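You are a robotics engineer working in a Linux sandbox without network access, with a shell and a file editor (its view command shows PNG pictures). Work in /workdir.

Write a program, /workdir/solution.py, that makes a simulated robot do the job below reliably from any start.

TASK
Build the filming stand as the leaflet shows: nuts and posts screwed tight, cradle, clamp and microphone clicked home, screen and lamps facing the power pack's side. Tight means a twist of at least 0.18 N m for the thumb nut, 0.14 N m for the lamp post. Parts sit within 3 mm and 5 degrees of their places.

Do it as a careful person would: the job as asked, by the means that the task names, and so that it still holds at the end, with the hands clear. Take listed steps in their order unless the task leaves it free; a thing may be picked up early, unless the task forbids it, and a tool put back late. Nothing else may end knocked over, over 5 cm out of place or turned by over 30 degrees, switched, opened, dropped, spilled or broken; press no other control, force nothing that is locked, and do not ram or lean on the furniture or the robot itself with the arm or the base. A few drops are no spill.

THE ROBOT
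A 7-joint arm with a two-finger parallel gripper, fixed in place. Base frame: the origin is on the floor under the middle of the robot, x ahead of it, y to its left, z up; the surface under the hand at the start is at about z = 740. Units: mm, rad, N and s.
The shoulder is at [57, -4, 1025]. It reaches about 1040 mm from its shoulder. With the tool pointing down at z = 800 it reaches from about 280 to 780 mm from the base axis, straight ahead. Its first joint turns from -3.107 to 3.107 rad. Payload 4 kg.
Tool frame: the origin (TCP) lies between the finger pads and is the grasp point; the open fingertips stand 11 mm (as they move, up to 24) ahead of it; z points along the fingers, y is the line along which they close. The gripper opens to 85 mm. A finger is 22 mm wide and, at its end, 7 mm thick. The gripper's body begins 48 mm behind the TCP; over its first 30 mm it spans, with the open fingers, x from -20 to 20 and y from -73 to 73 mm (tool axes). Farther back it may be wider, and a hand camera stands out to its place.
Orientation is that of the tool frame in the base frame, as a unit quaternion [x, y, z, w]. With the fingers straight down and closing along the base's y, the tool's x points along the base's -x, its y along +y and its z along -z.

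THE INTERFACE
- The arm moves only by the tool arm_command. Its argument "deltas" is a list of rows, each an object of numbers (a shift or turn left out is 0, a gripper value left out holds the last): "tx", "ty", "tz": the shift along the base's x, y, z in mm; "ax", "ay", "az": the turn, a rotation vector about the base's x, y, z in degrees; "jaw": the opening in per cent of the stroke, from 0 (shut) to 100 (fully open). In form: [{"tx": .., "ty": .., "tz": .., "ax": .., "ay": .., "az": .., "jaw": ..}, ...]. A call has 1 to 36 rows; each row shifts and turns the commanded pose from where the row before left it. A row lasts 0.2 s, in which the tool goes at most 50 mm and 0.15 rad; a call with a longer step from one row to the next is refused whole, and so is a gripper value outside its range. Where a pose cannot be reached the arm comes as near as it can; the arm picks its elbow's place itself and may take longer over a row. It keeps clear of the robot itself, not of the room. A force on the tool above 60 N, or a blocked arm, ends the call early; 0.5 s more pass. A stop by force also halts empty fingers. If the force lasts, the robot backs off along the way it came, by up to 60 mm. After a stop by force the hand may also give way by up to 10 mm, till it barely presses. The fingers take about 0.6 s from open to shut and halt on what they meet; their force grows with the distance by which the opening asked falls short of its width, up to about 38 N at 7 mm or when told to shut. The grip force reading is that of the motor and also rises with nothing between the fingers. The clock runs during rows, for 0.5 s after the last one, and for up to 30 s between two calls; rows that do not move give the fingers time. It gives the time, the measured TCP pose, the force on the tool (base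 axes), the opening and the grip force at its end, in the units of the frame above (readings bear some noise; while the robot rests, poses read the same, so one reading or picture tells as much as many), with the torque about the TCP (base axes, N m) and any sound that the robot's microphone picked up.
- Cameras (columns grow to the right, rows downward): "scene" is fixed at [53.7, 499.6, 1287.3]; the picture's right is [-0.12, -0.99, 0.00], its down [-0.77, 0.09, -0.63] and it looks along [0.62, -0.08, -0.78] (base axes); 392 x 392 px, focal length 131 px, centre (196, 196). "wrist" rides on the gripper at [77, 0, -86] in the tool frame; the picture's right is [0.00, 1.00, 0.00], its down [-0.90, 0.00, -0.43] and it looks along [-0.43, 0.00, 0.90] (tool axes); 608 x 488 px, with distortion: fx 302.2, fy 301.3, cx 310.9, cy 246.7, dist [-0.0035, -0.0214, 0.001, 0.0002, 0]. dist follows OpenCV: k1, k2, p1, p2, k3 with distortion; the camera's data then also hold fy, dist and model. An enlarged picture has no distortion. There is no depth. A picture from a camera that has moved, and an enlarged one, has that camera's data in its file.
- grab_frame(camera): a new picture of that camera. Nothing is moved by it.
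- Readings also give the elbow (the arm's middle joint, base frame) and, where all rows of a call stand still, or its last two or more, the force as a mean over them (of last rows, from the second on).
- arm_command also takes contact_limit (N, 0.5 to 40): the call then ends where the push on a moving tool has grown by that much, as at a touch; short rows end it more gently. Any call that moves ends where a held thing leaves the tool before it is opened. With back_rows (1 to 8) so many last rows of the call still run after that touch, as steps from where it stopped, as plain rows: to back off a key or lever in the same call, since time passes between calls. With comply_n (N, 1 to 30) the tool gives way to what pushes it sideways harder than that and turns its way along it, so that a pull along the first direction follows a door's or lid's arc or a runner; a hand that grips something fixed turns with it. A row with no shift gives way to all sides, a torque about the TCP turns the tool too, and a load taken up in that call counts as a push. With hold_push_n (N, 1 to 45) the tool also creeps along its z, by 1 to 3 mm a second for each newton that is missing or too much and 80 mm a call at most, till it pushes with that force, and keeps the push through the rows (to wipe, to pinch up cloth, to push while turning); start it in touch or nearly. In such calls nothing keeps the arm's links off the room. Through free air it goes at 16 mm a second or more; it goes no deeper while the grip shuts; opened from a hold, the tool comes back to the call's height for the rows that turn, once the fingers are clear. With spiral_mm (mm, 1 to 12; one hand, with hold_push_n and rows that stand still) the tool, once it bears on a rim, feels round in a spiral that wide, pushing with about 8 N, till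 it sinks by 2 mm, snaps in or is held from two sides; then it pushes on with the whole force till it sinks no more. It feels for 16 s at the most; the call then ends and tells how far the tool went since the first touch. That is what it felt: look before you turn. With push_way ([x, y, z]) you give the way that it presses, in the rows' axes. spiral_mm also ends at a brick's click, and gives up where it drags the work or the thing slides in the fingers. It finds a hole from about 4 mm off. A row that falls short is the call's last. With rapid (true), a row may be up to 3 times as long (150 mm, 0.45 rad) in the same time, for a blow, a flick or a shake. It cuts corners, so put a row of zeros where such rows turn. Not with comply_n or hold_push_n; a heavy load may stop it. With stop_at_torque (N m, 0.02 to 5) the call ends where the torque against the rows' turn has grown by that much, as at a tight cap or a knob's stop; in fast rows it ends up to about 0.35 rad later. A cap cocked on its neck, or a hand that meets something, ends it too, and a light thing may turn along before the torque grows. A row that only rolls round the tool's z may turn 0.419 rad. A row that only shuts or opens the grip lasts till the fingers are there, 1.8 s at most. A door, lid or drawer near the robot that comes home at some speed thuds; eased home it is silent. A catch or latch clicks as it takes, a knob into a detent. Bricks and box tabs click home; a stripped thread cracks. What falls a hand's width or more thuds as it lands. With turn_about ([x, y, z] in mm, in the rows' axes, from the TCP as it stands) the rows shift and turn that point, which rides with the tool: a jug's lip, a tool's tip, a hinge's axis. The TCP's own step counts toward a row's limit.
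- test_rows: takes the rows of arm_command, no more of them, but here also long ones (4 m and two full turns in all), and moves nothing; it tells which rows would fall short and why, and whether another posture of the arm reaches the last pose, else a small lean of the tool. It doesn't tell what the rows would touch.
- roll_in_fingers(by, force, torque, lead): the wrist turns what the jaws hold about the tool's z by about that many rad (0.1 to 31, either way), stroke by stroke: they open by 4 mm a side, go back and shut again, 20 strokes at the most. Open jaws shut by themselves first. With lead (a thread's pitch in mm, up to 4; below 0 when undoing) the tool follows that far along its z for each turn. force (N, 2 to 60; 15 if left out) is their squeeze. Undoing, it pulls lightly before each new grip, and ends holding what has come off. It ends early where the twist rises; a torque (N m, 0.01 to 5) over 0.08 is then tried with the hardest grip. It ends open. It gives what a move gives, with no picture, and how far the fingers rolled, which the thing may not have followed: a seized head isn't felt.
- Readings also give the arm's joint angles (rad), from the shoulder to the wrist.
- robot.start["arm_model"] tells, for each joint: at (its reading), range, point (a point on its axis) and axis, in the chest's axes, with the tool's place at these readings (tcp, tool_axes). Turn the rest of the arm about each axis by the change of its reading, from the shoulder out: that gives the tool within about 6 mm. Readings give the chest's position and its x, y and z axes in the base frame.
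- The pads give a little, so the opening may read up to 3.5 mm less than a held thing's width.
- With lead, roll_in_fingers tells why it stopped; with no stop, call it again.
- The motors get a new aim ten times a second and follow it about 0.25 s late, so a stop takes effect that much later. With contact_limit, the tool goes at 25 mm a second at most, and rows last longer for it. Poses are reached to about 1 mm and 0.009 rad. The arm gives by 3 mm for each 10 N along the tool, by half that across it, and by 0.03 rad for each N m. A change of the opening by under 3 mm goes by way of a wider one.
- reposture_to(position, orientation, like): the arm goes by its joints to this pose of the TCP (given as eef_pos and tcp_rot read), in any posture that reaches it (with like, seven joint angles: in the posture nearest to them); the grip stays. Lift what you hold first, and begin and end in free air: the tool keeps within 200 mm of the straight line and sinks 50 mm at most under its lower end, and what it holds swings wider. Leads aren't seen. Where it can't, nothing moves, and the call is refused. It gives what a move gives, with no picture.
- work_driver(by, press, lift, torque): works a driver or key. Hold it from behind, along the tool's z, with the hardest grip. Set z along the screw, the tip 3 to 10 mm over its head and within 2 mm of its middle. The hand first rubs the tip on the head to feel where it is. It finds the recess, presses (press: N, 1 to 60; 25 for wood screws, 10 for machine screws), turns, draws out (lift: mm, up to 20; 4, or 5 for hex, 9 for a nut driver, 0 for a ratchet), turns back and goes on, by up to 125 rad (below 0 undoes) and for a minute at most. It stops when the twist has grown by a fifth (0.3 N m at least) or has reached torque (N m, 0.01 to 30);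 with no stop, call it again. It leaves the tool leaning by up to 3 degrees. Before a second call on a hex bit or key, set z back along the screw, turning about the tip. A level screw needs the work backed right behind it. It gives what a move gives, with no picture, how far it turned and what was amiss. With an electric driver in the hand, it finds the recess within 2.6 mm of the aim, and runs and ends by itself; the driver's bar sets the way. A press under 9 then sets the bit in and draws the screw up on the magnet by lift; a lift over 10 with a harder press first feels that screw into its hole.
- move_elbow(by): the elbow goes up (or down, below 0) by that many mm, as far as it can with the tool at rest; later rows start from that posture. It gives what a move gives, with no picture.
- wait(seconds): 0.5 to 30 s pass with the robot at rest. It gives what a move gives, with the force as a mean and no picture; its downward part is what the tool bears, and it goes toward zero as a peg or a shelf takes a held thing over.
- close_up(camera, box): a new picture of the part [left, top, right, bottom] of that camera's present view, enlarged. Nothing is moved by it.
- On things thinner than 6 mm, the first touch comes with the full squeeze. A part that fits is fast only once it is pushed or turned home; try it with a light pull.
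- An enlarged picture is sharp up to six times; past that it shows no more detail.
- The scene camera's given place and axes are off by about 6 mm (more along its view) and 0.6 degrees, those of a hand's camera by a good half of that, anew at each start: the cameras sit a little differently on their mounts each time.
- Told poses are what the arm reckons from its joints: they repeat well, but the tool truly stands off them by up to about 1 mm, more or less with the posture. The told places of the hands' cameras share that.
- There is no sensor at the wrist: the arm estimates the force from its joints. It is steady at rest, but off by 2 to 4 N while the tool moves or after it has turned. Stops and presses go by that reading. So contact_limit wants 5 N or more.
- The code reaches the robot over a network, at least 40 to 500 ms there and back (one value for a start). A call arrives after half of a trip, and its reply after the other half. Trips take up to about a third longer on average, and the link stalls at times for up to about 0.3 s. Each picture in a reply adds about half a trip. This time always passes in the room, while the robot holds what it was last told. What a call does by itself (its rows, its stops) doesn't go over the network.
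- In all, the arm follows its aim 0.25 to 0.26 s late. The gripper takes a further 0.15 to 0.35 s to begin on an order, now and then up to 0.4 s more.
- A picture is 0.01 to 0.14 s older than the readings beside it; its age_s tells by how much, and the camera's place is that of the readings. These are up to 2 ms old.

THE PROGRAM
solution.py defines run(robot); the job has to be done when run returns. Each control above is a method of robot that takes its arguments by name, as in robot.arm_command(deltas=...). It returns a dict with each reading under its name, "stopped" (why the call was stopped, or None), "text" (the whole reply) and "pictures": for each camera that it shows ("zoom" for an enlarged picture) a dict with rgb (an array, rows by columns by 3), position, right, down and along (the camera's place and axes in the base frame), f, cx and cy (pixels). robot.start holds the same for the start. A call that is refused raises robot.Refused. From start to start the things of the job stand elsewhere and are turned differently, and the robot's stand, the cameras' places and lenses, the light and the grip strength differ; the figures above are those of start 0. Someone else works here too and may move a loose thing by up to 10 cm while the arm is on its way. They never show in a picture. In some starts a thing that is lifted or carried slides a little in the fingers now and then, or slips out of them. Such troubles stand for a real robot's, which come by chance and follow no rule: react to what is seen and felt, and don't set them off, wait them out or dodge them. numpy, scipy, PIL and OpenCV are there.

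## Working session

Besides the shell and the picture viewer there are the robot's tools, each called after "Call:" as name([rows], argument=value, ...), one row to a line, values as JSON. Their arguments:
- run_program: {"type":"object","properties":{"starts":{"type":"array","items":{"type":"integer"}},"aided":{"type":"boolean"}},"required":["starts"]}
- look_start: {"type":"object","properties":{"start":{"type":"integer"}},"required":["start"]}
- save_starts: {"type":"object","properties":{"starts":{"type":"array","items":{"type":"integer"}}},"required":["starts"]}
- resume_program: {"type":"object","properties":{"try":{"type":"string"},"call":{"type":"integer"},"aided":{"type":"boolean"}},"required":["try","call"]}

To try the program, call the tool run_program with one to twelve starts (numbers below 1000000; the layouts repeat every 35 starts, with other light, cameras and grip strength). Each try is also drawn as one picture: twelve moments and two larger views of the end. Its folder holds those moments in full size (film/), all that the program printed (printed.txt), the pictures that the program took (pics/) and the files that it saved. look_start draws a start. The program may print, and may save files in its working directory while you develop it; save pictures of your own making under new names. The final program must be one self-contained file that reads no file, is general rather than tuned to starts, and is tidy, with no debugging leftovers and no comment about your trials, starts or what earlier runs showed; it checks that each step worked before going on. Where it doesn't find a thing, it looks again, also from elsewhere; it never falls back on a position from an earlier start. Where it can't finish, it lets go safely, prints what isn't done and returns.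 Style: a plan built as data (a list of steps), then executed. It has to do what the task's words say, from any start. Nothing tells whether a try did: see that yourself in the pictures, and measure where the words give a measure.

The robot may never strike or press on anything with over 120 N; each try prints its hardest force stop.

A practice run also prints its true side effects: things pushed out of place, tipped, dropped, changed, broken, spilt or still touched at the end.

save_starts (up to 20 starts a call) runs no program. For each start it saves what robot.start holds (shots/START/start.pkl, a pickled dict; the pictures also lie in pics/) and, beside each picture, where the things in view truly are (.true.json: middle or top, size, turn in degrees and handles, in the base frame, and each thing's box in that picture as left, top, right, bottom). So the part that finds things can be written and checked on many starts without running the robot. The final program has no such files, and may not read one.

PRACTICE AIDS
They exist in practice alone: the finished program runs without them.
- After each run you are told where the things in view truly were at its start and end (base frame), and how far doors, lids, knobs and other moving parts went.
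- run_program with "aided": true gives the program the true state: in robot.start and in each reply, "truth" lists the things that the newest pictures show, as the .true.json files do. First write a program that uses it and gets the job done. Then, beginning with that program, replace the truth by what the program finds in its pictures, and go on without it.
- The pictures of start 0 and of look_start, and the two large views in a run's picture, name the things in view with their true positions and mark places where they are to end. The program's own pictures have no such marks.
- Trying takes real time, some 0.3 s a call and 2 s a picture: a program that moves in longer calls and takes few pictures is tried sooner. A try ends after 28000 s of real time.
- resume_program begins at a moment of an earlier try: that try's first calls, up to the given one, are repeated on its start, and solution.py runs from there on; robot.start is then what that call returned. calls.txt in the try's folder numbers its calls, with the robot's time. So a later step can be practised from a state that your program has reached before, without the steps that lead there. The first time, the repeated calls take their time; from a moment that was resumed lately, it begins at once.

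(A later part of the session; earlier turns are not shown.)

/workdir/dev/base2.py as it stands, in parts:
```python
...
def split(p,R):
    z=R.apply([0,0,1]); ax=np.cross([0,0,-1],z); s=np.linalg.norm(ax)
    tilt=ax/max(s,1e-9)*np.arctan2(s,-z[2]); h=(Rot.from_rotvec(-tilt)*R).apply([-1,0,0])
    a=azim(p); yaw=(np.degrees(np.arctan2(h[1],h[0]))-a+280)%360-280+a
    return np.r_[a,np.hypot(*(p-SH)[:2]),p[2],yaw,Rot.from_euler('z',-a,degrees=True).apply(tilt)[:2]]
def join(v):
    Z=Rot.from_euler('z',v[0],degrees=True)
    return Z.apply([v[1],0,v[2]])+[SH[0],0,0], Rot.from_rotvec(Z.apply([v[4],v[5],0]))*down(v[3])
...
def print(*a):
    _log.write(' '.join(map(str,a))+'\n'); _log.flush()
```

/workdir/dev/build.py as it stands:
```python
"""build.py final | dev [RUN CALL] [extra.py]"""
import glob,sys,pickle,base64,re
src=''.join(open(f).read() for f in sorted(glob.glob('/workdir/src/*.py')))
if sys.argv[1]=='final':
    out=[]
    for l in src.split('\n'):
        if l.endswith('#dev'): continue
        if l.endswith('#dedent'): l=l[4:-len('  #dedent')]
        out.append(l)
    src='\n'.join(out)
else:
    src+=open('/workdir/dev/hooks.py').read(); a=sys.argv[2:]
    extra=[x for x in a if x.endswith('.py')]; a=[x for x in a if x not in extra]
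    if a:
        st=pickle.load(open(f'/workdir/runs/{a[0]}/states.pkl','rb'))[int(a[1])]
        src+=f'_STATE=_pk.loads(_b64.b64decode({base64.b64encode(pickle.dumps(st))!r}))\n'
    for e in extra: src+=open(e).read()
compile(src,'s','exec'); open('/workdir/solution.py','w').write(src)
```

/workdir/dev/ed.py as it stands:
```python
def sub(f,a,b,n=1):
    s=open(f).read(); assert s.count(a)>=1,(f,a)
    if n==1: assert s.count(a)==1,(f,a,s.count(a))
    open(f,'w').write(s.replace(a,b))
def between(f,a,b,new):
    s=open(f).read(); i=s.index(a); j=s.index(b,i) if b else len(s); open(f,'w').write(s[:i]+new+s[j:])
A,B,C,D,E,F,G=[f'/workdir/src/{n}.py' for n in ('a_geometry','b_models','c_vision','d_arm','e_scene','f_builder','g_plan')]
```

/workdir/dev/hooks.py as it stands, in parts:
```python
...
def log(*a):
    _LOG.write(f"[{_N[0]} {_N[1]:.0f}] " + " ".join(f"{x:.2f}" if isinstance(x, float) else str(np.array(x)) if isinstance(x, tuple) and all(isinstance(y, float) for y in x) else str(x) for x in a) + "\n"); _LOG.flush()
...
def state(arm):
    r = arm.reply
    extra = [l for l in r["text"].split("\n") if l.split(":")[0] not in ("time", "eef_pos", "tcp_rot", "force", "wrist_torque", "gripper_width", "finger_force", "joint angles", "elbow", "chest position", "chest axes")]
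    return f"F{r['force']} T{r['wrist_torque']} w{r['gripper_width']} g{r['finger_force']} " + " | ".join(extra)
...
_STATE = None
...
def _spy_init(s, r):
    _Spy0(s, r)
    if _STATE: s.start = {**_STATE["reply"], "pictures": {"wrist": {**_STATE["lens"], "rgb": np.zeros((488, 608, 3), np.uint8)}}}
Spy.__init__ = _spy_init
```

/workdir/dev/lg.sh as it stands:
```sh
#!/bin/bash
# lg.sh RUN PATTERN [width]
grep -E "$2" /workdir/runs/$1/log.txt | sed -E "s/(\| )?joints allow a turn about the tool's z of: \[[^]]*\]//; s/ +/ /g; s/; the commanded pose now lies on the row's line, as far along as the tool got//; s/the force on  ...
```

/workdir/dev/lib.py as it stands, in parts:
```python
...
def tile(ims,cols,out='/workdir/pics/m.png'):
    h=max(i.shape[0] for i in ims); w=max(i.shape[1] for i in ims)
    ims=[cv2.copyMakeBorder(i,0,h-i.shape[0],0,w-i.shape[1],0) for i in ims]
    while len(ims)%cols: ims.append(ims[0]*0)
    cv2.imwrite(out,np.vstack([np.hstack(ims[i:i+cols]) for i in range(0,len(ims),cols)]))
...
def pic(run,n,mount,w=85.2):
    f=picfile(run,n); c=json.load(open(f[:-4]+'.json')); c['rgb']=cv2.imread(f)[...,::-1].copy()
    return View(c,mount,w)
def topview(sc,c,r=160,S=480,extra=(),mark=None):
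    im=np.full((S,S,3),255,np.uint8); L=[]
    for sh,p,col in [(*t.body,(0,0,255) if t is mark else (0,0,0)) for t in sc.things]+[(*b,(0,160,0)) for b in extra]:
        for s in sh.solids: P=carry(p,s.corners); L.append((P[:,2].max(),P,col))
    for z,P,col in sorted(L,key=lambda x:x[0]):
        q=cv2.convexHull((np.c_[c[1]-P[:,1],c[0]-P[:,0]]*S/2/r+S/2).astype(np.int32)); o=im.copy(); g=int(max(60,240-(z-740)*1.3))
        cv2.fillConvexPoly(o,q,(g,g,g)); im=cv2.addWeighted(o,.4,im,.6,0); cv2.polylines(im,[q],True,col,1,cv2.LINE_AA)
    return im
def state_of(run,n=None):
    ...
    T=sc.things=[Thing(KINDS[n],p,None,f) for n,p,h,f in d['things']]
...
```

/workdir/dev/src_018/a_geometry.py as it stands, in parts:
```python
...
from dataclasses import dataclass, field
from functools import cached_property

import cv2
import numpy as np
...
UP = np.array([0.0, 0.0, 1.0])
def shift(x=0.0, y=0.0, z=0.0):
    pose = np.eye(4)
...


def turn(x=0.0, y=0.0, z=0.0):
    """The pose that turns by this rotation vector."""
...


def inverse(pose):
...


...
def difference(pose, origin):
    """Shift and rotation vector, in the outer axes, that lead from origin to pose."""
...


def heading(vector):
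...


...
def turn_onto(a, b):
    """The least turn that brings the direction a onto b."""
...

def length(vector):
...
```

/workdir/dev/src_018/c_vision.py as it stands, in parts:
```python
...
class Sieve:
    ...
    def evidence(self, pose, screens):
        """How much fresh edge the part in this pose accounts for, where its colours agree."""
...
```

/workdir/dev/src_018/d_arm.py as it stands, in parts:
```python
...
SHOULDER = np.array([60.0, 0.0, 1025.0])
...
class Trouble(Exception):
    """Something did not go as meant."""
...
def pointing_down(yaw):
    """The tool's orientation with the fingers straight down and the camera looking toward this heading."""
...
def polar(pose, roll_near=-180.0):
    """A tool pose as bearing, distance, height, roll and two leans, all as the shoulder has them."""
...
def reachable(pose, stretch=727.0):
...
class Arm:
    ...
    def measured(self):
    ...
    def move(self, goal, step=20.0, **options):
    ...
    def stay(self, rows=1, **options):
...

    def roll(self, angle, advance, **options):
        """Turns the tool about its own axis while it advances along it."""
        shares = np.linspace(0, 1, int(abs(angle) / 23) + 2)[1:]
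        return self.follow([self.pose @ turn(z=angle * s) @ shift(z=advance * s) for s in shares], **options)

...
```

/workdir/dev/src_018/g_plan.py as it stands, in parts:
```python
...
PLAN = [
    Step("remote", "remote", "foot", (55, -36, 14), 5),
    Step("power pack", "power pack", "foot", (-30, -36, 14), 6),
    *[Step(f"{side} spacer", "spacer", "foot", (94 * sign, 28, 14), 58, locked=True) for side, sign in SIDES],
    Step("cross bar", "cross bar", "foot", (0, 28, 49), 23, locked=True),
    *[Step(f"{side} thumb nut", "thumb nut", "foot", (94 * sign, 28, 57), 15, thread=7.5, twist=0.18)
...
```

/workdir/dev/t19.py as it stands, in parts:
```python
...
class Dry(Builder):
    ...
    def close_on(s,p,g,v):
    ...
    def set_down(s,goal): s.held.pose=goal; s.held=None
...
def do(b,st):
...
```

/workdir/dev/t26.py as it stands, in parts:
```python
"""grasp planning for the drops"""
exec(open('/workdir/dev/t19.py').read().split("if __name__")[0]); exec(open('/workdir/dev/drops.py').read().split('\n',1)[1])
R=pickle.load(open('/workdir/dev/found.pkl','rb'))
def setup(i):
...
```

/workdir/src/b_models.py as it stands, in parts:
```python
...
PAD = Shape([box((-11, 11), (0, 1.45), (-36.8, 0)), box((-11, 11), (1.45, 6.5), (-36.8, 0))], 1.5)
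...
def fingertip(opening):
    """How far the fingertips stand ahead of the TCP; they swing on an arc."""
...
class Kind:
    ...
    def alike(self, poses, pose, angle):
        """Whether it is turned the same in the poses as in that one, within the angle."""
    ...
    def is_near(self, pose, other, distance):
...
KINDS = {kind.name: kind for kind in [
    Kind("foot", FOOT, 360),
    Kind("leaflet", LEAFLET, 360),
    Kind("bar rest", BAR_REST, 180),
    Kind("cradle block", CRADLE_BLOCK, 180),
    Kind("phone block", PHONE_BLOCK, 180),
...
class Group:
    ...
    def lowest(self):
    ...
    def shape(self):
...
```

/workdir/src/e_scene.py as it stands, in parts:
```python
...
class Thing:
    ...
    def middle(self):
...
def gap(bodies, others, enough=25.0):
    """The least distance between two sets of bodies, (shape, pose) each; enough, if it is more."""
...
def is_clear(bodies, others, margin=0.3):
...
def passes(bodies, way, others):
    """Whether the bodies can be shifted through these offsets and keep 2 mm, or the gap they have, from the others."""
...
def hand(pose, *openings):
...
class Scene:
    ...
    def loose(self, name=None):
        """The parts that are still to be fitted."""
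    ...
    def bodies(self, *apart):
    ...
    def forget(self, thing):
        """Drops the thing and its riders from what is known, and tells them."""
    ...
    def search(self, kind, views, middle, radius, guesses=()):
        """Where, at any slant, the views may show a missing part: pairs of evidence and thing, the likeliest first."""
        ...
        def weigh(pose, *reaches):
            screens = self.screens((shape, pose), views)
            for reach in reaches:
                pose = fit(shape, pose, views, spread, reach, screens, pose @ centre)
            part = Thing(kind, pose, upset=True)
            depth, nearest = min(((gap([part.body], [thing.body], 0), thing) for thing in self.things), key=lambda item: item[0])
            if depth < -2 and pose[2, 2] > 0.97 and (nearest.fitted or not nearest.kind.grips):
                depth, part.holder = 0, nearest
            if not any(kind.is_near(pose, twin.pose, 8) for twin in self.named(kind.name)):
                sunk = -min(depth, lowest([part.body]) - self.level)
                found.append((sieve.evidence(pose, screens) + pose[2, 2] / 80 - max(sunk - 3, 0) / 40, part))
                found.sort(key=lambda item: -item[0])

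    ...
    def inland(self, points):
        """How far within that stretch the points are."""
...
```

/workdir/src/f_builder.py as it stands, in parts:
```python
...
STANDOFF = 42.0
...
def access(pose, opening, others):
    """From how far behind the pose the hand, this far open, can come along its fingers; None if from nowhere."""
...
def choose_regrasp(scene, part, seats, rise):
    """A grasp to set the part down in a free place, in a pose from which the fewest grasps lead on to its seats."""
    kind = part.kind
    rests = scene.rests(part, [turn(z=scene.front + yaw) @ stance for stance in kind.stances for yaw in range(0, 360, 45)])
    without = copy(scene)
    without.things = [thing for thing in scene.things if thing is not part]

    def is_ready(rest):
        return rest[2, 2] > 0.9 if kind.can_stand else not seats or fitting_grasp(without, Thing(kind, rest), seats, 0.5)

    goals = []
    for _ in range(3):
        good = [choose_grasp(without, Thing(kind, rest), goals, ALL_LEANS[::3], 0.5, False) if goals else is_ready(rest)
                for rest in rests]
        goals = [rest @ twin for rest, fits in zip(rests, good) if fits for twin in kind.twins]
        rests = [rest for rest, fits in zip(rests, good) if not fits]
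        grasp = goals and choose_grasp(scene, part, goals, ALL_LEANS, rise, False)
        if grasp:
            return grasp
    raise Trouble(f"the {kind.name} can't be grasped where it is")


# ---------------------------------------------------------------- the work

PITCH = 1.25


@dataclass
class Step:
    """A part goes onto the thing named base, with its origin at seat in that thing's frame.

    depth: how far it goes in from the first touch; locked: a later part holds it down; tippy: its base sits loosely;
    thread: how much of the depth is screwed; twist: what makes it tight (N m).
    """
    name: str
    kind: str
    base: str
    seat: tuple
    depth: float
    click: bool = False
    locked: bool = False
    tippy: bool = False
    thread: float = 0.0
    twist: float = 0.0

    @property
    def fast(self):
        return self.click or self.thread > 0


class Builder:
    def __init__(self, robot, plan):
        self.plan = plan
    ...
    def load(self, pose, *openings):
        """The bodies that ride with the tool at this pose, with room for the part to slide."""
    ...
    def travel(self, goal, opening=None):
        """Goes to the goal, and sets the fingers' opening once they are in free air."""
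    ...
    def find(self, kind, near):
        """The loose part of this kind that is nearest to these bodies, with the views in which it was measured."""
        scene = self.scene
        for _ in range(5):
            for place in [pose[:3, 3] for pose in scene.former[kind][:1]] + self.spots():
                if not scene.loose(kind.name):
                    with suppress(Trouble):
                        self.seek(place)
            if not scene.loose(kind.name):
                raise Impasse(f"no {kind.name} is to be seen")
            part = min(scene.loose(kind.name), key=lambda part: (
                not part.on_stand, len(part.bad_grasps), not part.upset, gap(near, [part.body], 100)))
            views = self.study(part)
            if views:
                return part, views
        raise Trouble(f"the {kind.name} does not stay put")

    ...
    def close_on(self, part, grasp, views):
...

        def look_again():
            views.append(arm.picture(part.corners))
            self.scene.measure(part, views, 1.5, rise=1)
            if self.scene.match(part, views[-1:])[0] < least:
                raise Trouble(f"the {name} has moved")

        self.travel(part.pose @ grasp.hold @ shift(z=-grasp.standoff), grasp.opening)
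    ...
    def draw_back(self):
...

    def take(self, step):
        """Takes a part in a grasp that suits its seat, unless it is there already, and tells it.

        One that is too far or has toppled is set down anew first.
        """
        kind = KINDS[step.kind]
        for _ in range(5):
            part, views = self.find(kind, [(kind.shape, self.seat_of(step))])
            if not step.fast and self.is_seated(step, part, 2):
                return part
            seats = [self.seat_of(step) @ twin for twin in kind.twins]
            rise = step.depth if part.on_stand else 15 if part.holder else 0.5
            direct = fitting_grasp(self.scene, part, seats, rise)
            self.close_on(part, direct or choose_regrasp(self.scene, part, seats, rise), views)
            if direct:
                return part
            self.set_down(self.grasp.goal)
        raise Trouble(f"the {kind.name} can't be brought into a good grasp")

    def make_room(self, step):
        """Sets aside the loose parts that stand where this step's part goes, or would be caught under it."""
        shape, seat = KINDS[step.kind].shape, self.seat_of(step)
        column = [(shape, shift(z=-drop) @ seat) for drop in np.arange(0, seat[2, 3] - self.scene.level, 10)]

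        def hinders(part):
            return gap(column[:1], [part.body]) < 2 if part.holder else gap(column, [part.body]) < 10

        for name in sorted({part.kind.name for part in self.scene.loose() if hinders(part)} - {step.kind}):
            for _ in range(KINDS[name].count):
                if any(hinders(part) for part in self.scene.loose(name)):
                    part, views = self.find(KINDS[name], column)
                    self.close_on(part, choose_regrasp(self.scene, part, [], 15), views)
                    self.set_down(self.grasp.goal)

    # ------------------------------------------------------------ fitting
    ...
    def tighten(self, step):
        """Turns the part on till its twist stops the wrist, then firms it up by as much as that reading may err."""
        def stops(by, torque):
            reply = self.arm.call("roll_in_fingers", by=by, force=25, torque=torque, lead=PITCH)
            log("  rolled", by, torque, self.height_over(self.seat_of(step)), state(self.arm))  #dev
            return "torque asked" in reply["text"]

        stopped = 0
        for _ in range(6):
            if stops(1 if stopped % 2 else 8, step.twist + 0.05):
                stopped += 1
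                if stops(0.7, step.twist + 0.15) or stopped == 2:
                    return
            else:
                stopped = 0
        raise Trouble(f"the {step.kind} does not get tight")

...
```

```bash
cd /workdir && export OMP_NUM_THREADS=1 OPENBLAS_NUM_THREADS=1 && cat > /tmp/e.py <<'E'
exec(open('/workdir/dev/ed.py').read())
sub(E,'''                found.append((sieve.evidence(pose, screens) + pose[2, 2] / 80 - max(sunk - 3, 0) / 40, part))
''','''                expected = any(kind.is_near(pose, other, 6) and kind.alike(pose, other, 12) for other in self.former[kind])
                found.append((sieve.evidence(pose, screens) + pose[2, 2] / 80 + expected / 16 - max(sunk - 3, 0) / 40, part))
''')
sub(F,"for pose in scene.former[kind][:1]]","for pose in scene.former[kind][1::-1]]")
sub(F,'''        if grasp:
            return grasp
    raise Trouble(f"the {kind.name} can't be grasped where it is")
''','''        if grasp:
            return grasp
    return None


def shove_poses(part, way, floor):
    """Tool poses with the shut fingertips just behind the part, from which they would push it along this way."""
    for lean, rise, side in product((0, 20, -20, 40, -40), (0.5, 7, 13), (90, -90, 0, 180)):
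        tips = pointing_down(heading(way) + side) @ turn(y=lean) @ shift(np.sign(lean) * PAD.high[0] / 2, 0, -fingertip(0))
        pose = shift(*part.middle[:2], floor + rise - lowest(hand(tips, 0))) @ tips
        if reachable(pose, 760) and floor + rise < part.middle[2] + 1:
            poses = (shift(*-back * way) @ pose for back in range(12, 200, 4))
            yield from islice((pose for pose in poses if is_clear(hand(pose, 0), [part.body], 3)), 1)


def choose_shove(scene, part):
    """The tool pose from which, and the offset by which, a part that can't be grasped is best pushed into the open."""
    others = sorted(scene.bodies(part), key=lambda body: gap([part.body], [body], 60))

    def moved(offsets):
        return [(part.kind.shape, shift(*offset) @ part.pose) for offset in offsets]

    def drawback(offset):
        room = min(gap(moved([offset, offset + 40 * UP]), others, 35), scene.inland(part.middle + offset) + 25)
        return max(length((part.middle + offset - SHOULDER)[:2]) - 650, 0) / 4 + length(offset) / 15 - room

    offsets = [span * turn(z=angle)[:3, 0] for span in (30, 60, 95, 130) for angle in range(0, 360, 10)]
    offsets = [offset for offset in offsets if is_clear(moved(np.linspace(0, offset, 9)[1:] + 3 * UP), others, -1.5)]
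    for offset in sorted(offsets, key=drawback) if not part.holder else ():
        for pose in shove_poses(part, offset / length(offset), max(lowest([part.body]), scene.level)):
            if (reachable(pose) and reachable(shift(*offset) @ pose) and access(pose, 0, others) == STANDOFF
                    and passes(hand(pose, 0), [offset], others) and access(shift(*offset) @ pose, 0, others) == STANDOFF):
                return pose, offset
    raise Trouble(f"the {part.kind.name} can't be grasped where it is")
''')
sub(F,'''    """A grasp to set the part down in a free place, in a pose from which the fewest grasps lead on to its seats."""''','''    """A grasp to set the part down in a free place, so that the fewest grasps lead on to its seats; or None."""''')
sub(A,"from functools import cached_property\n","from functools import cached_property\nfrom itertools import islice, product\n")
sub(F,'''            self.close_on(part, direct or choose_regrasp(self.scene, part, seats, rise), views)
            if direct:
                return part
            self.set_down(self.grasp.goal)
''','''            if direct:
                self.close_on(part, direct, views)
                return part
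            self.rearrange(part, seats, rise, views)
''')
sub(F,'''                    self.close_on(part, choose_regrasp(self.scene, part, [], 15), views)
                    self.set_down(self.grasp.goal)
''','''                    self.rearrange(part, [], 15, views)
''')
sub(F,'''    def take(self, step):''','''    def shove(self, part):
        """Pushes a part along the table, with the fingers shut."""
        arm = self.arm
        start, offset = choose_shove(self.scene, part)
        log("  SHOVE", polar(start), offset)  #dev
        self.travel(start @ shift(z=-STANDOFF), 0)
        if arm.move(shift(z=3) @ start, 4, contact_limit=8):
            raise Trouble(f"something is in the way to the {part.kind.name}")
        arm.skim(4)
        start = arm.pose
        arm.move(shift(*offset) @ start, 5, contact_limit=8)
        log("  shoved", difference(arm.pose, start), state(arm))  #dev
        part.pose, part.upset = arm.pose @ inverse(start) @ part.pose, True
        arm.move(shift(*-4 * offset / length(offset)) @ arm.pose)
        self.draw_back()

    def rearrange(self, part, seats, rise, views):
        """Brings a part to a free place, by a grasp if there is one."""
        grasp = choose_regrasp(self.scene, part, seats, rise)
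        if grasp:
            self.close_on(part, grasp, views)
            self.set_down(grasp.goal)
        else:
            self.shove(part)

    def take(self, step):''')
sub(F,'''        look_again()
        arm.stay(3, opening=0)
''','''        look_again()
        if lowest(hand(arm.pose, grasp.grip.width)) < max(self.scene.level, lowest([part.body])) + 1 < self.scene.level + 4:
            swing = lowest(hand(arm.pose, grasp.opening)) - lowest(hand(arm.pose, grasp.grip.width))
            arm.skim(swing + 3, swing)
        arm.stay(3, opening=0)
''')
sub(D,'''    def roll(self, angle''','''    def skim(self, depth, spare=0.0):
        """Feels for the table within depth below the fingertips, and stays a hair and spare above it."""
        if self.move(shift(z=-depth) @ self.pose, 1, contact_limit=5) or spare:
            self.move(shift(z=self.measured()[2, 3] - self.pose[2, 3] + spare + 0.5) @ self.pose)

    def roll(self, angle''')
sub('/workdir/dev/hooks.py','s.start = {**_STATE["reply"], "pictures"','s.start = {**_STATE["reply"], **r.start, "pictures"')
E
python3 /tmp/e.py; cat dev/t19.py; grep -n "^5[5-9][0-9] \|^78[0-9] \|^79[0-9] " runs/018_start107/calls.txt | head -12 | cut -c1-120
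```

```text
exec(open('/workdir/dev/lib.py').read()); exec(open('src/g_plan.py').read())
KN={v[0]:k for k,v in NAMES.items()}; BY={KN[k.shape]:k for k in KINDS.values() if k.shape in KN}
def scene_of(s):
    b=Builder.__new__(Builder); b.scene=sc=Scene(); b.built={}; seen=[]
    for t in truth(s):
        if t['name'] in BY and not any(o.kind is BY[t['name']] and length(o.pose[:3,3]-tpose(t)[:3,3])<5 for o in sc.things): sc.things.append(Thing(BY[t['name']],tpose(t)))
    bar=sc.named('cross bar')[0]
    if not sc.named('foot'):
        yaw=-45 if abs(wrapped(heading(bar.pose[:3,0])+45,180))<22 else -90
        sc.things.append(Thing(KINDS['foot'],shift(*bar.pose[:2,3],740)@turn(z=yaw)@shift(y=-145)))
    for t in list(sc.things):
        h={'cross bar':'bar rest','phone':'phone block','cradle':'cradle block','microphone':'microphone block'}.get(t.kind.name)
        if h: t.holder=Thing(KINDS[h],shift(z=740-t.pose[2,3])@t.pose); sc.things.append(t.holder)
    F=sc.named('filter')
    if len(F)==2:
        h=Thing(KINDS['filter block'],shift(*(F[0].pose+F[1].pose)[:2,3]/2,740)@turn(z=heading(F[0].pose[:3,0]))); sc.things.append(h); F[0].holder=F[1].holder=h
    b.built['foot']=sc.named('foot')[0]; b.built['foot'].fitted=True; sc.note_ground(); sc.front=heading(b.built['foot'].pose[:3,0])
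    return b
class Dry(Builder):
    def find(s,kind,near):
        L=s.scene.loose(kind.name)
        if not L: raise KeyError
        return min(L,key=lambda p:gap(near,[p.body],100)),[]
    def close_on(s,p,g,v):
        s.held,s.grasp=p,g; k=p.kind; note=''
        a=angle_between((p.pose@g.hold)[:3,2],-UP); c=abs(90-angle_between((p.pose@g.hold)[:3,1],UP)); e=angle_between((g.goal@g.hold)[:3,2],-UP)
        if not g.direct: note+=f'regrasp(up{g.goal[2,2]:.0f}) '
        if a>1 or e>1 or g.grip is not k.grips[0]: note+=f'lean{a:.0f}'+(f'/{e:.0f}' if abs(a-e)>2 else '')+(f' cant{c:.0f}' if c>1 else '')+(f' g{k.grips.index(g.grip)}' if g.grip is not k.grips[0] else '')
        if len(g.way_out)>1: note+=f' aside{g.way_out[-1]}'
        if note: s.out.append(f'{k.name}:{note}')
        p.holder=None
    def set_down(s,goal): s.held.pose=goal; s.held=None
def dry(s):
    b=scene_of(s); b.__class__=Dry; b.out=[]; b.held=None; return b
def do(b,st):
    t0=time.time()
    try: b.make_room(st); p=b.take(st)
    except KeyError: p=Thing(KINDS[st.kind],np.eye(4)); b.scene.things.append(p)
    except Trouble as e: b.out.append(f'FAIL {e}'); p=b.scene.loose(st.kind)[0]
    if time.time()-t0>5: b.out.append(f'({time.time()-t0:.0f}s)')
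    p.pose=b.seat_of(st); p.fitted=True; p.holder=b.built[st.base]; b.built[st.name]=p
if __name__=='__main__':
  for s in map(int,sys.argv[1:]):
    b=dry(s); t00=time.time()
    for st in PLAN: do(b,st)
    print(s,f'{time.time()-t00:.0f}s',' | '.join(b.out),flush=True)
550:550 1295.8 s wait
551:551 1297.3 s arm_command
552:552 1298.5 s wait
553:553 1300.2 s arm_command
554:554 1303.7 s arm_command
555:555 1303.8 s close_up
556:556 1308.0 s arm_command
557:557 1308.1 s close_up
558:558 1316.3 s arm_command
559:559 1316.4 s close_up
560:560 1320.7 s arm_command
561:561 1320.8 s close_up
```

```bash
cd /workdir && export OMP_NUM_THREADS=1 OPENBLAS_NUM_THREADS=1 && cat > /tmp/e.py <<'E'
exec(open('/workdir/dev/ed.py').read())
between(D,"        if self.move(shift(z=-depth)","    def roll(",'''        self.move(shift(z=-depth) @ self.pose, 1, contact_limit=5)
        self.move(shift(z=spare + 0.5) @ self.pose)

''')
sub('/workdir/dev/t19.py',"    def set_down(s,goal)","""    def shove(s,p):
        t0=time.time(); pose,off=choose_shove(s.scene,p); s.out.append(f'SHOVE {polar(pose).round()} z{lowest(hand(pose,0))-s.scene.level:.0f} {off[:2].round()} {time.time()-t0:.0f}s')
        IMS.append(topview(s.scene,p.middle,200,400,[*hand(pose,0)[:2],(p.kind.shape,shift(*off)@p.pose)],p)); p.pose=shift(*off)@p.pose
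        if is_clear([(p.kind.shape,shift(z=-6)@p.pose)],s.scene.bodies(p)):
            st=max(p.kind.stances,key=lambda st:st[2,:3]@p.pose[2,:3]); m=shift(*p.middle)
            if p.kind.period>=180: p.pose=m@turn_onto(p.pose[:3,:3]@st[2,:3],UP)@inverse(m)@p.pose
            p.pose=shift(z=s.scene.level-lowest([p.body]))@p.pose
    def set_down(s,goal)""")
sub('/workdir/dev/t19.py',"class Dry","IMS=[]\nclass Dry")
E
python3 /tmp/e.py; cat > dev/t32.py <<'E'
"""shoves"""
exec(open('/workdir/dev/t26.py').read().split("if __name__=='__main__':\n    from")[0])
def case(c):
    if isinstance(c,int): b,st,p,dep=setup(c)
    else:
        run,n,name=c; b=state_of(run,n); b.__class__=Dry; b.out=[]; st=[s for s in PLAN if s.name==name][0]; sc=b.scene; k=KINDS[st.kind]
        for p in sc.loose(st.kind): sc.forget(p)
        l=[l for l in open(f'/workdir/runs/{run}/log.txt') if l.startswith(f'[{n} ') and 'pinned' in l][0]; xyz=np.array(l.split('[')[2].split()[:3],float)
        p=sc.search(k,[pic(run,n-i,b.mount) for i in (4,2,0)],xyz,60)[0][1]; sc.things.append(p)
    IMS.clear(); do(b,st); return f'{c} '+' | '.join(b.out),list(IMS)
from multiprocessing import Pool
ims=[]
with Pool(2) as P:
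    for l,i in P.imap(case,[2,35,11,22,('018_start107',570,'phone'),('018_start109',807,'phone'),('018_start109',549,'right filter')]): print(l,flush=True); ims+=i
tile(ims,4)
E
python3 dev/t32.py
```

```text
2 SHOVE [  71.  687. -248.  -31.    0.    0.] z14 [ 19. -23.] 1s | SHOVE [  70.  659. -248. -200.    0.    0.] z14 [ 23. -19.] 1s | SHOVE [  67.  663. -248.  -27.    0.    0.] z14 [ 19. -23.] 2s | SHOVE [  65.  637. -245. -285.  -19.    5.] z14 [ 23. -19.] 2s | SHOVE [  61.  657. -245. -301.  -17.   10.] z14 [ 15. -26.] 3s | FAIL the phone can't be brought into a good grasp | (278s)
35 SHOVE [  75.  713. -261.  -25.    0.    0.] z0 [ 46. -39.] 1s | phone:regrasp(up0) lean41/51 cant14 g11 | phone:regrasp(up1) lean25/65 | phone:lean0 g4 | (100s)
11 FAIL the thumb nut can't be grasped where it is | (41s)
22 SHOVE [  60.  585. -252. -290.  -19.    7.] z7 [-19.  23.] 6s | SHOVE [  62.  595. -254. -292.    0.    0.] z7 [-19.  23.] 4s | SHOVE [  65.  605. -261. -205.    0.    0.] z0 [-19.  23.] 3s | clamp:regrasp(up0) lean16 cant5 g1 | clamp:regrasp(up1) lean25/65 g1 | FAIL the clamp can't be brought into a good grasp | (90s)
('018_start107', 570, 'phone') SHOVE [  74.  735. -248. -224.  -28.  -29.] z12 [ 30. -52.] 1s | phone:regrasp(up0) lean26/64 cant7 g9 | phone:regrasp(up1) lean30/60 | phone:lean5 g1 | (103s)
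('018_start109', 807, 'phone') SHOVE [  62.  785. -252. -172.    3.  -20.] z7 [-28.  10.] 1s | FAIL the phone can't be grasped where it is | (84s)
('018_start109', 549, 'right filter') SHOVE [  37.  628. -260. -177.    0.    0.] z1 [ 19. -23.] 4s | filter:regrasp(up0) lean15 g2 | filter:lean25/65 g1 | (21s)
```

View /workdir/pics/m.png

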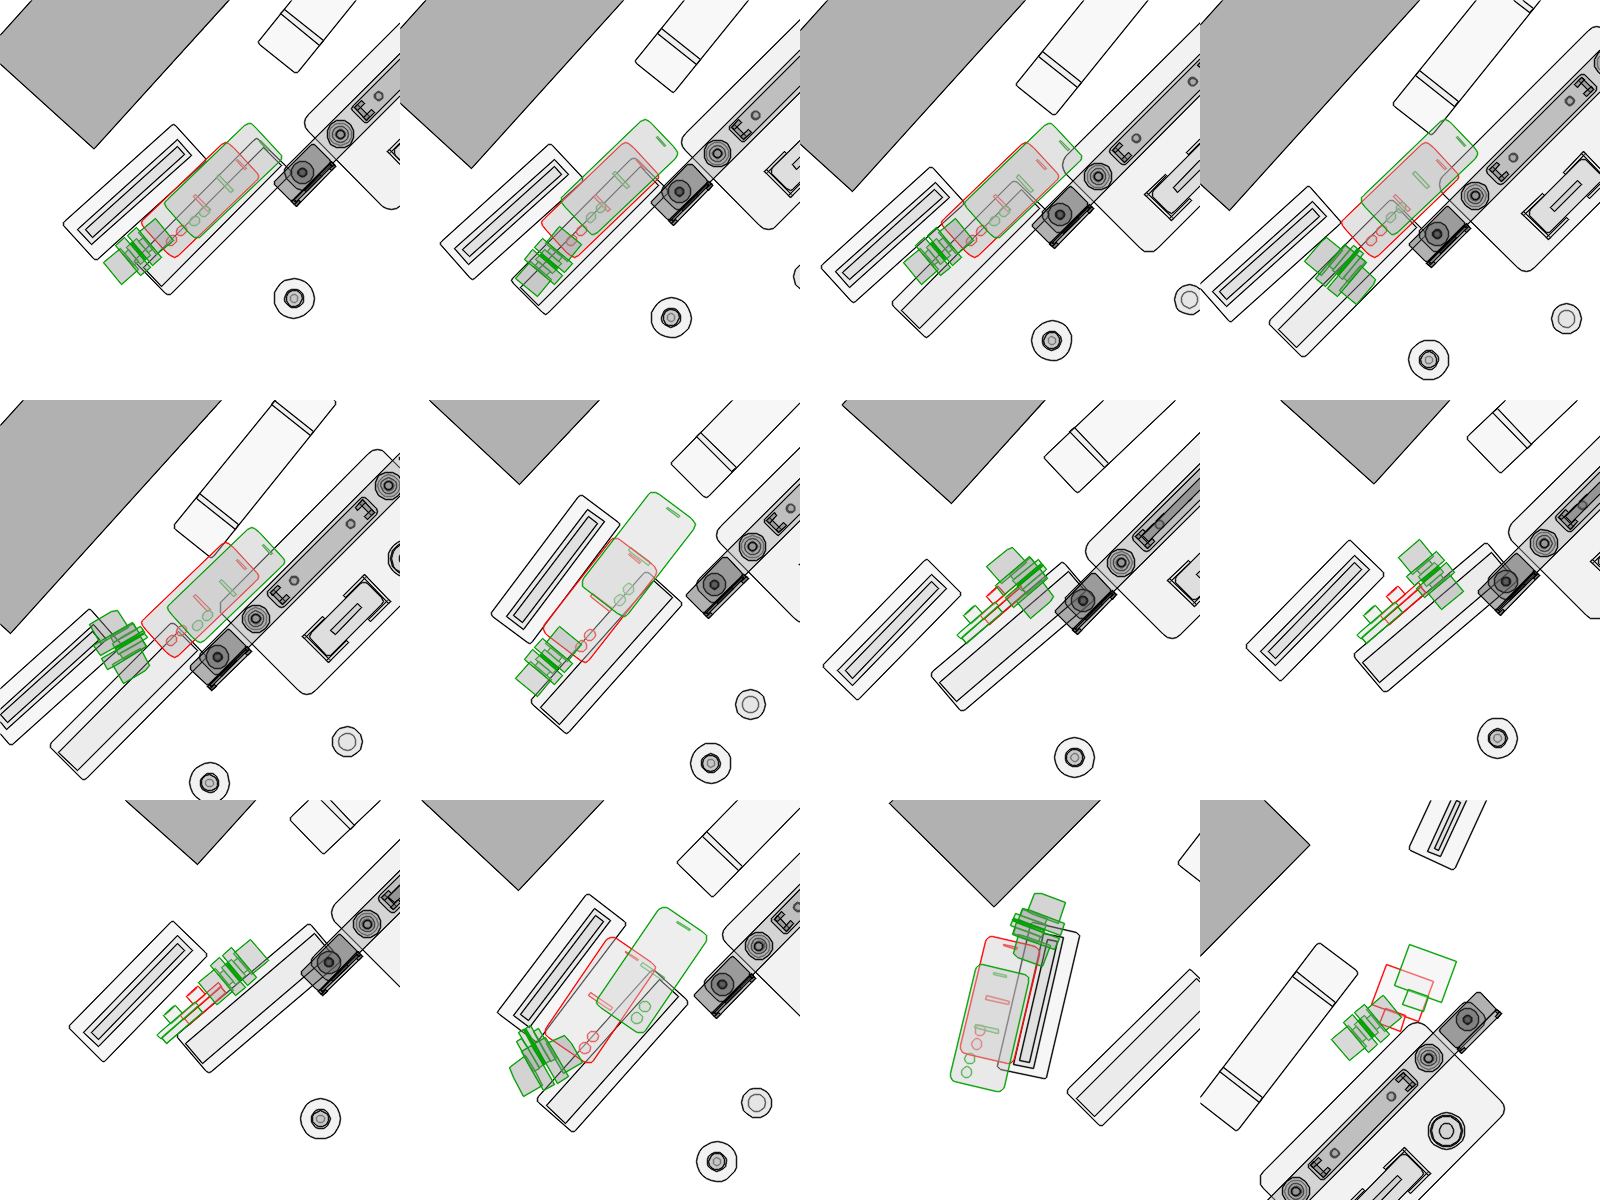

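```bash
cd /workdir && export OMP_NUM_THREADS=1 OPENBLAS_NUM_THREADS=1 && cat > /tmp/e.py <<'E'
exec(open('/workdir/dev/ed.py').read())
between(F,"    for lean, rise, side in product(","def choose_shove",'''    across = np.cross(UP, way) * part.kind.shape.radius / 5
    for aside, lean, rise, side in product((0, 1, -1), (0, 20, -20, 40, -40), (0.5, 7, 13), (90, -90, 0, 180)):
        tips = pointing_down(heading(way) + side) @ turn(y=lean) @ shift(np.sign(lean) * PAD.high[0] / 2, 0, -fingertip(0))
        pose = shift(*(part.middle + aside * across)[:2], floor + rise - lowest(hand(tips, 0))) @ tips
        if reachable(pose, 760) and floor + rise < part.middle[2] + 1:
            poses = (shift(*-back * way) @ pose for back in range(12, 200, 4))
            yield from islice((pose for pose in poses if is_clear(hand(pose, 0), [part.body], 3)), 1)


''')
sub(F,'''        for _ in range(5):
            part, views = self.find(kind, [(kind.shape''','''        for _ in range(6):
            part, views = self.find(kind, [(kind.shape''')
sub('dev/t32.py',"[2,35,11,22,('018_start107',570,'phone'),('018_start109',807,'phone'),('018_start109',549,'right filter')]","[x for i,x in enumerate([2,35,11,22,('018_start107',570,'phone'),('018_start109',807,'phone'),('018_start109',549,'right filter')]) if str(i) in sys.argv]")
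sub('dev/t32.py',"IMS.clear();","IMS[:]=[topview(b.scene,p.middle,150,400,mark=p)];")
E
python3 /tmp/e.py; python3 dev/t32.py 2 3 5
```

```text
11 FAIL the thumb nut can't be grasped where it is | (55s)
22 SHOVE [  68.  618. -253. -288.  -38.   12.] z7 [ 73. -61.] 9s | clamp:lean10 g1 | (38s)
('018_start109', 807, 'phone') SHOVE [  62.  785. -252. -172.    3.  -20.] z7 [-28.  10.] 1s | FAIL the phone can't be grasped where it is | (78s)
```

View /workdir/pics/m.png

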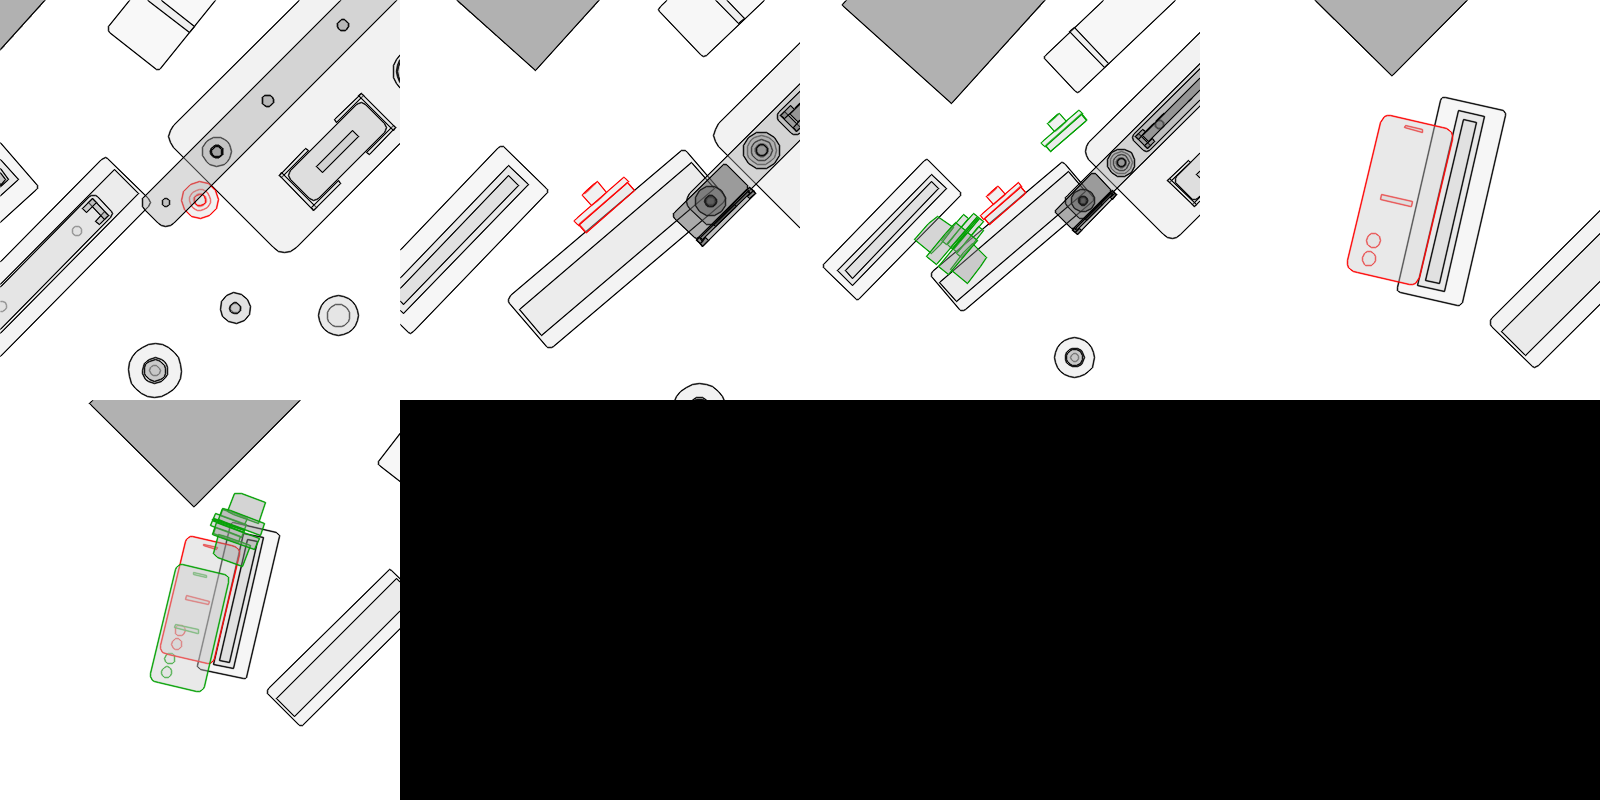

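```bash
cd /workdir && export OMP_NUM_THREADS=1 OPENBLAS_NUM_THREADS=1 && cat > /tmp/e.py <<'E'
exec(open('/workdir/dev/ed.py').read())
sub(F,"(0, 20, -20, 40, -40), (0.5","(0, 20, -20, 40, -40, 60, -60), (0.5")
sub(F,"for span in (30, 60, 95, 130)","for span in (18, 35, 60, 95, 130)")
sub(F,"+ length(offset) / 15 - room","+ abs(length(offset) - 70) / 15 - room")
E
python3 /tmp/e.py; python3 dev/t32.py 1 2 4 6; python3 - <<'E'
import pickle
for r in ('107','109'): print(list(pickle.load(open(f'/workdir/runs/018_start{r}/states.pkl','rb')))[-4:])
E
```

```text
35 SHOVE [  75.  713. -261.  -25.    0.    0.] z0 [ 46. -39.] 1s | phone:regrasp(up0) lean41/51 cant14 g11 | phone:regrasp(up1) lean25/65 | phone:lean0 g4 | (104s)
11 SHOVE [  58.  513. -252. -188.   -3.  -20.] z7 [12. 14.] 52s | FAIL the thumb nut can't be grasped where it is | (192s)
('018_start107', 570, 'phone') SHOVE [  79.  781. -258. -129.   47.  -38.] z5 [ 61. -73.] 4s | phone:regrasp(up0) lean41/51 cant10 g11 | phone:regrasp(up1) lean25/65 g4 | phone:lean5 g2 | (110s)
('018_start109', 549, 'right filter') SHOVE [  37.  628. -260. -177.    0.    0.] z1 [ 22. -27.] 10s | filter:regrasp(up0) lean10 g2 | filter:lean40/50 g1 | (27s)
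[389, 414, 508, 536]
[413, 438, 541, 773]
```

```bash
cd /workdir && export OMP_NUM_THREADS=1 OPENBLAS_NUM_THREADS=1 && cat > /tmp/e.py <<'E'
exec(open('/workdir/dev/ed.py').read())
sub(F,"(0, 20, -20, 40, -40, 60, -60), (0.5","(0, 20, -20, 40, -40), (0.5")
sub(F,"for span in (18, 35, 60, 95, 130)","for span in (30, 60, 95, 130)")
E
python3 /tmp/e.py; python3 dev/build.py dev 018_start107 536
```

```text
(no output)
```

Call:
resume_program(try="018_start107", call=554, aided=true)

```text
start 107: the program ran to its end; ended at 1804 s after 177 calls; force stops 0; side effects: none; picture: runs/019_start107/film.png
truly, at the start (base frame, mm): cross bar middle [502.0, 478.0, 759.0], turned -44.0 degrees; spacer tube middle [157.0, 433.0, 757.0], turned 142.0 degrees; video lamp middle [258.0, 355.0, 764.0], turned -102.0 degrees; warm filter middle [690.0, 390.0, 775.0], turned -48.0 degrees; spacer tube middle [352.0, 297.0, 757.0], turned 175.0 degrees; video lamp middle [784.0, 226.0, 764.0], turned -82.0 degrees; warm filter middle [746.0, 328.0, 775.0], turned -48.0 degrees; filming phone middle [342.0, 680.0, 774.0], turned -37.0 degrees; foam windscreen middle [207.0, 485.0, 755.0], turned 74.0 degrees; power pack middle [543.0, 241.0, 752.0], turned -122.0 degrees; shutter remote middle [469.0, 137.0, 747.0], turned 54.0 degrees; thumb nut middle [362.0, 223.0, 747.0], turned 9.0 degrees; lamp post middle [645.0, 160.0, 768.0], turned 166.0 degrees; thumb nut middle [69.0, 509.0, 747.0], turned -133.0 degrees; lamp post middle [698.0, 181.0, 768.0], turned 88.0 degrees; phone cradle middle [253.0, 635.0, 771.0], turned -42.0 degrees
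truly, at the end (base frame, mm): cross bar middle [431.0, 417.0, 797.0], turned -44.0 degrees; spacer tube middle [364.0, 483.0, 771.0], turned 144.0 degrees; video lamp middle [535.0, 310.0, 866.0], turned -44.0 degrees; warm filter middle [315.0, 510.0, 875.0], turned 136.0 degrees; spacer tube middle [498.0, 351.0, 771.0], turned 177.0 degrees; video lamp middle [323.0, 517.0, 866.0], turned -44.0 degrees; warm filter middle [526.0, 302.0, 875.0], turned -44.0 degrees; filming phone middle [432.0, 416.0, 830.0], turned -45.0 degrees; foam windscreen middle [432.0, 416.0, 912.0], turned 75.0 degrees; power pack middle [364.0, 393.0, 766.0], turned -45.0 degrees; shutter remote middle [425.0, 334.0, 761.0], turned 87.0 degrees; thumb nut middle [498.0, 351.0, 804.0], turned 13.0 degrees; lamp post middle [537.0, 313.0, 825.0], turned 168.0 degrees; thumb nut middle [364.0, 483.0, 804.0], turned 169.0 degrees; lamp post middle [326.0, 520.0, 825.0], turned 139.0 degrees; phone cradle middle [431.0, 417.0, 816.0], turned -45.0 degrees
```

```bash
cd /workdir; dev/lg.sh 019_start107 "STEP|TROUBLE|SHOVE|shoved|pinned|shut|lowered|NOTE|hold|GONE" 200 | head -50; python3 dev/build.py dev 018_start109 541; grep "^78[6-9] \|^79[0-2] " runs/018_start109/calls.txt
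```

```text
[536 0] STEP phone
[542 1316] GONE ['phone']
[555 1374] pinned phone 0.44 [326.5 665.9 750.2 -34.4 84.1] None v555c
[563 1400] pinned phone 0.48 [326.5 666.1 749.7 -34.4 83.7] None v563c
[563 1400] SHOVE [ 74.14 734.25 -247.78 -224.14 -27.85 -28.71] [ 30. -51.96 0. ]
[568 1442] shoved [ 30. -51.96 0. 0. 0. 0. ] F[-0.6, 2.1, 2.6] T[-0.35, 0.37, -0.24] w0.0 g20.3 
[579 1469] pinned phone 0.49 [356.3 627.6 745.4 -33.9 75. ] None v579e
[584 1510] shut [-0.67 -1.38 0.86 -0.09 0.03 -0.14] F[1.1, 1.3, -1.0] T[-0.18, 0.34, 0.14] w56.7 g28.8  
[589 1522] hold [-1.94 -0.29 0.02 -0.01 2.82 -0.04] 0.78 0.84 v589a
[590 1525] lowered True [ 0.33 -0.21 1.84 -0.04 -0.02 -0.26] F[-0.2, 0.0, 0.5] T[-0.22, 0.12, -0.05] w56.7 g28.5 | stopped in row 14: force
[600 1540] pinned phone 0.28 [ 461.8 190.6 800. -125.4 89.5] None v600a
[605 1563] shut [-0.35 0.1 -0.69 0.08 0.03 0.23] F[0.6, 0.7, 0.6] T[-0.1, 0.14, -0.03] w8.4 g29.2  
[608 1569] hold [-0.26 -0.06 1.14 -0. -0.32 -0.01] 0.74 0.74 v608a
[609 1572] lowered True [-0.18 0.63 1.77 0.24 -0.5 -0.07] F[-0.7, -0.5, 0.6] T[0.04, 0.04, -0.14] w8.4 g28.9 | stopped in row 13: force
[622 1600] shut [-0.14 -0.67 0.77 0.08 -0.25 -0.07] F[0.9, -0.1, 0.6] T[-0.03, 0.32, 0.1] w8.4 g28.5  
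[625 1607] hold [-1.2 0.2 1.62 0.03 -1.7 0.34] 0.80 0.82 v625a
[627 1610] hold [-0.04 0.18 0.26 0.02 -0.64 0.29] 0.80 0.81 v627a
[629 1617] lowered True [-0.21 0.36 0.37 0.05 -0.4 0.2 ] F[0.7, -1.0, -0.9] T[0.14, 0.1, -0.22] w8.4 g28.7 | stopped in row 20: force
[636 1629] STEP clamp
[643 1644] shut [-1.44 -0.22 0.55 0.03 0.23 -0.34] F[0.0, 0.8, -0.1] T[-0.13, -0.06, 0.04] w17.6 g28.8  
[646 1651] hold [-0.43 -0.01 0. -0.01 -0.28 0.08] 0.69 0.71 v646a
[648 1654] hold [-0.26 0. -0.12 -0. 0. 0.06] 0.71 0.72 v648a
[650 1660] lowered True [-0.62 0.44 0.02 -0.03 -0.01 0.09] F[-0.1, -0.5, 0.3] T[-0.03, -0.19, 0.2] w17.2 g29.0 | heard: snap | stopped in row 12: force
[653 1663] STEP microphone
[660 1676] shut [ 0.29 0.68 0.02 0.14 -0.18 -0.4 ] F[0.6, -0.9, 0.8] T[0.23, 0.07, -0.03] w18.9 g29.0  
[663 1682] hold [-0.39 0.05 -0.05 0.02 -0.56 -0.01] 0.81 0.82 v663a
[665 1685] hold [-0.34 0.06 -0.02 0.01 -0.4 -0.01] 0.80 0.81 v665a
[667 1692] lowered True [ 0.31 0.64 0.32 -0. 0.05 0.17] F[0.3, 0.6, -0.3] T[-0.13, 0.03, 0.06] w18.9 g29.2 | heard: snap | stopped in row 12: force
[670 1695] STEP windscreen
[677 1706] shut [-0.04 0.48 -0.27 0.27 -0.24 0.11] F[-0.3, -1.4, 0.8] T[0.16, -0.13, -0.14] w29.2 g28.4  
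[680 1711] hold [-0.14 0.01 -0.58 -0. -0.75 0. ] 0.60 0.64 v680a
[682 1715] hold [-0.16 0.02 -0.6 0.01 -0.81 0. ] 0.62 0.66 v682a
[684 1722] lowered True [ 0.56 0.52 -0.58 -0.15 0.02 0.17] F[0.5, 0.0, 0.9] T[-0.02, -0.15, 0.01] w29.2 g28.7 | stopped in row 14: force
786 2369.1 s arm_command
787 2370.3 s wait
788 2372.0 s arm_command
789 2373.3 s wait
790 2375.2 s arm_command
791 2380.0 s arm_command
792 2380.2 s close_up
```

```bash
cd /workdir && python3 dev/build.py dev
```

```text
(no output)
```

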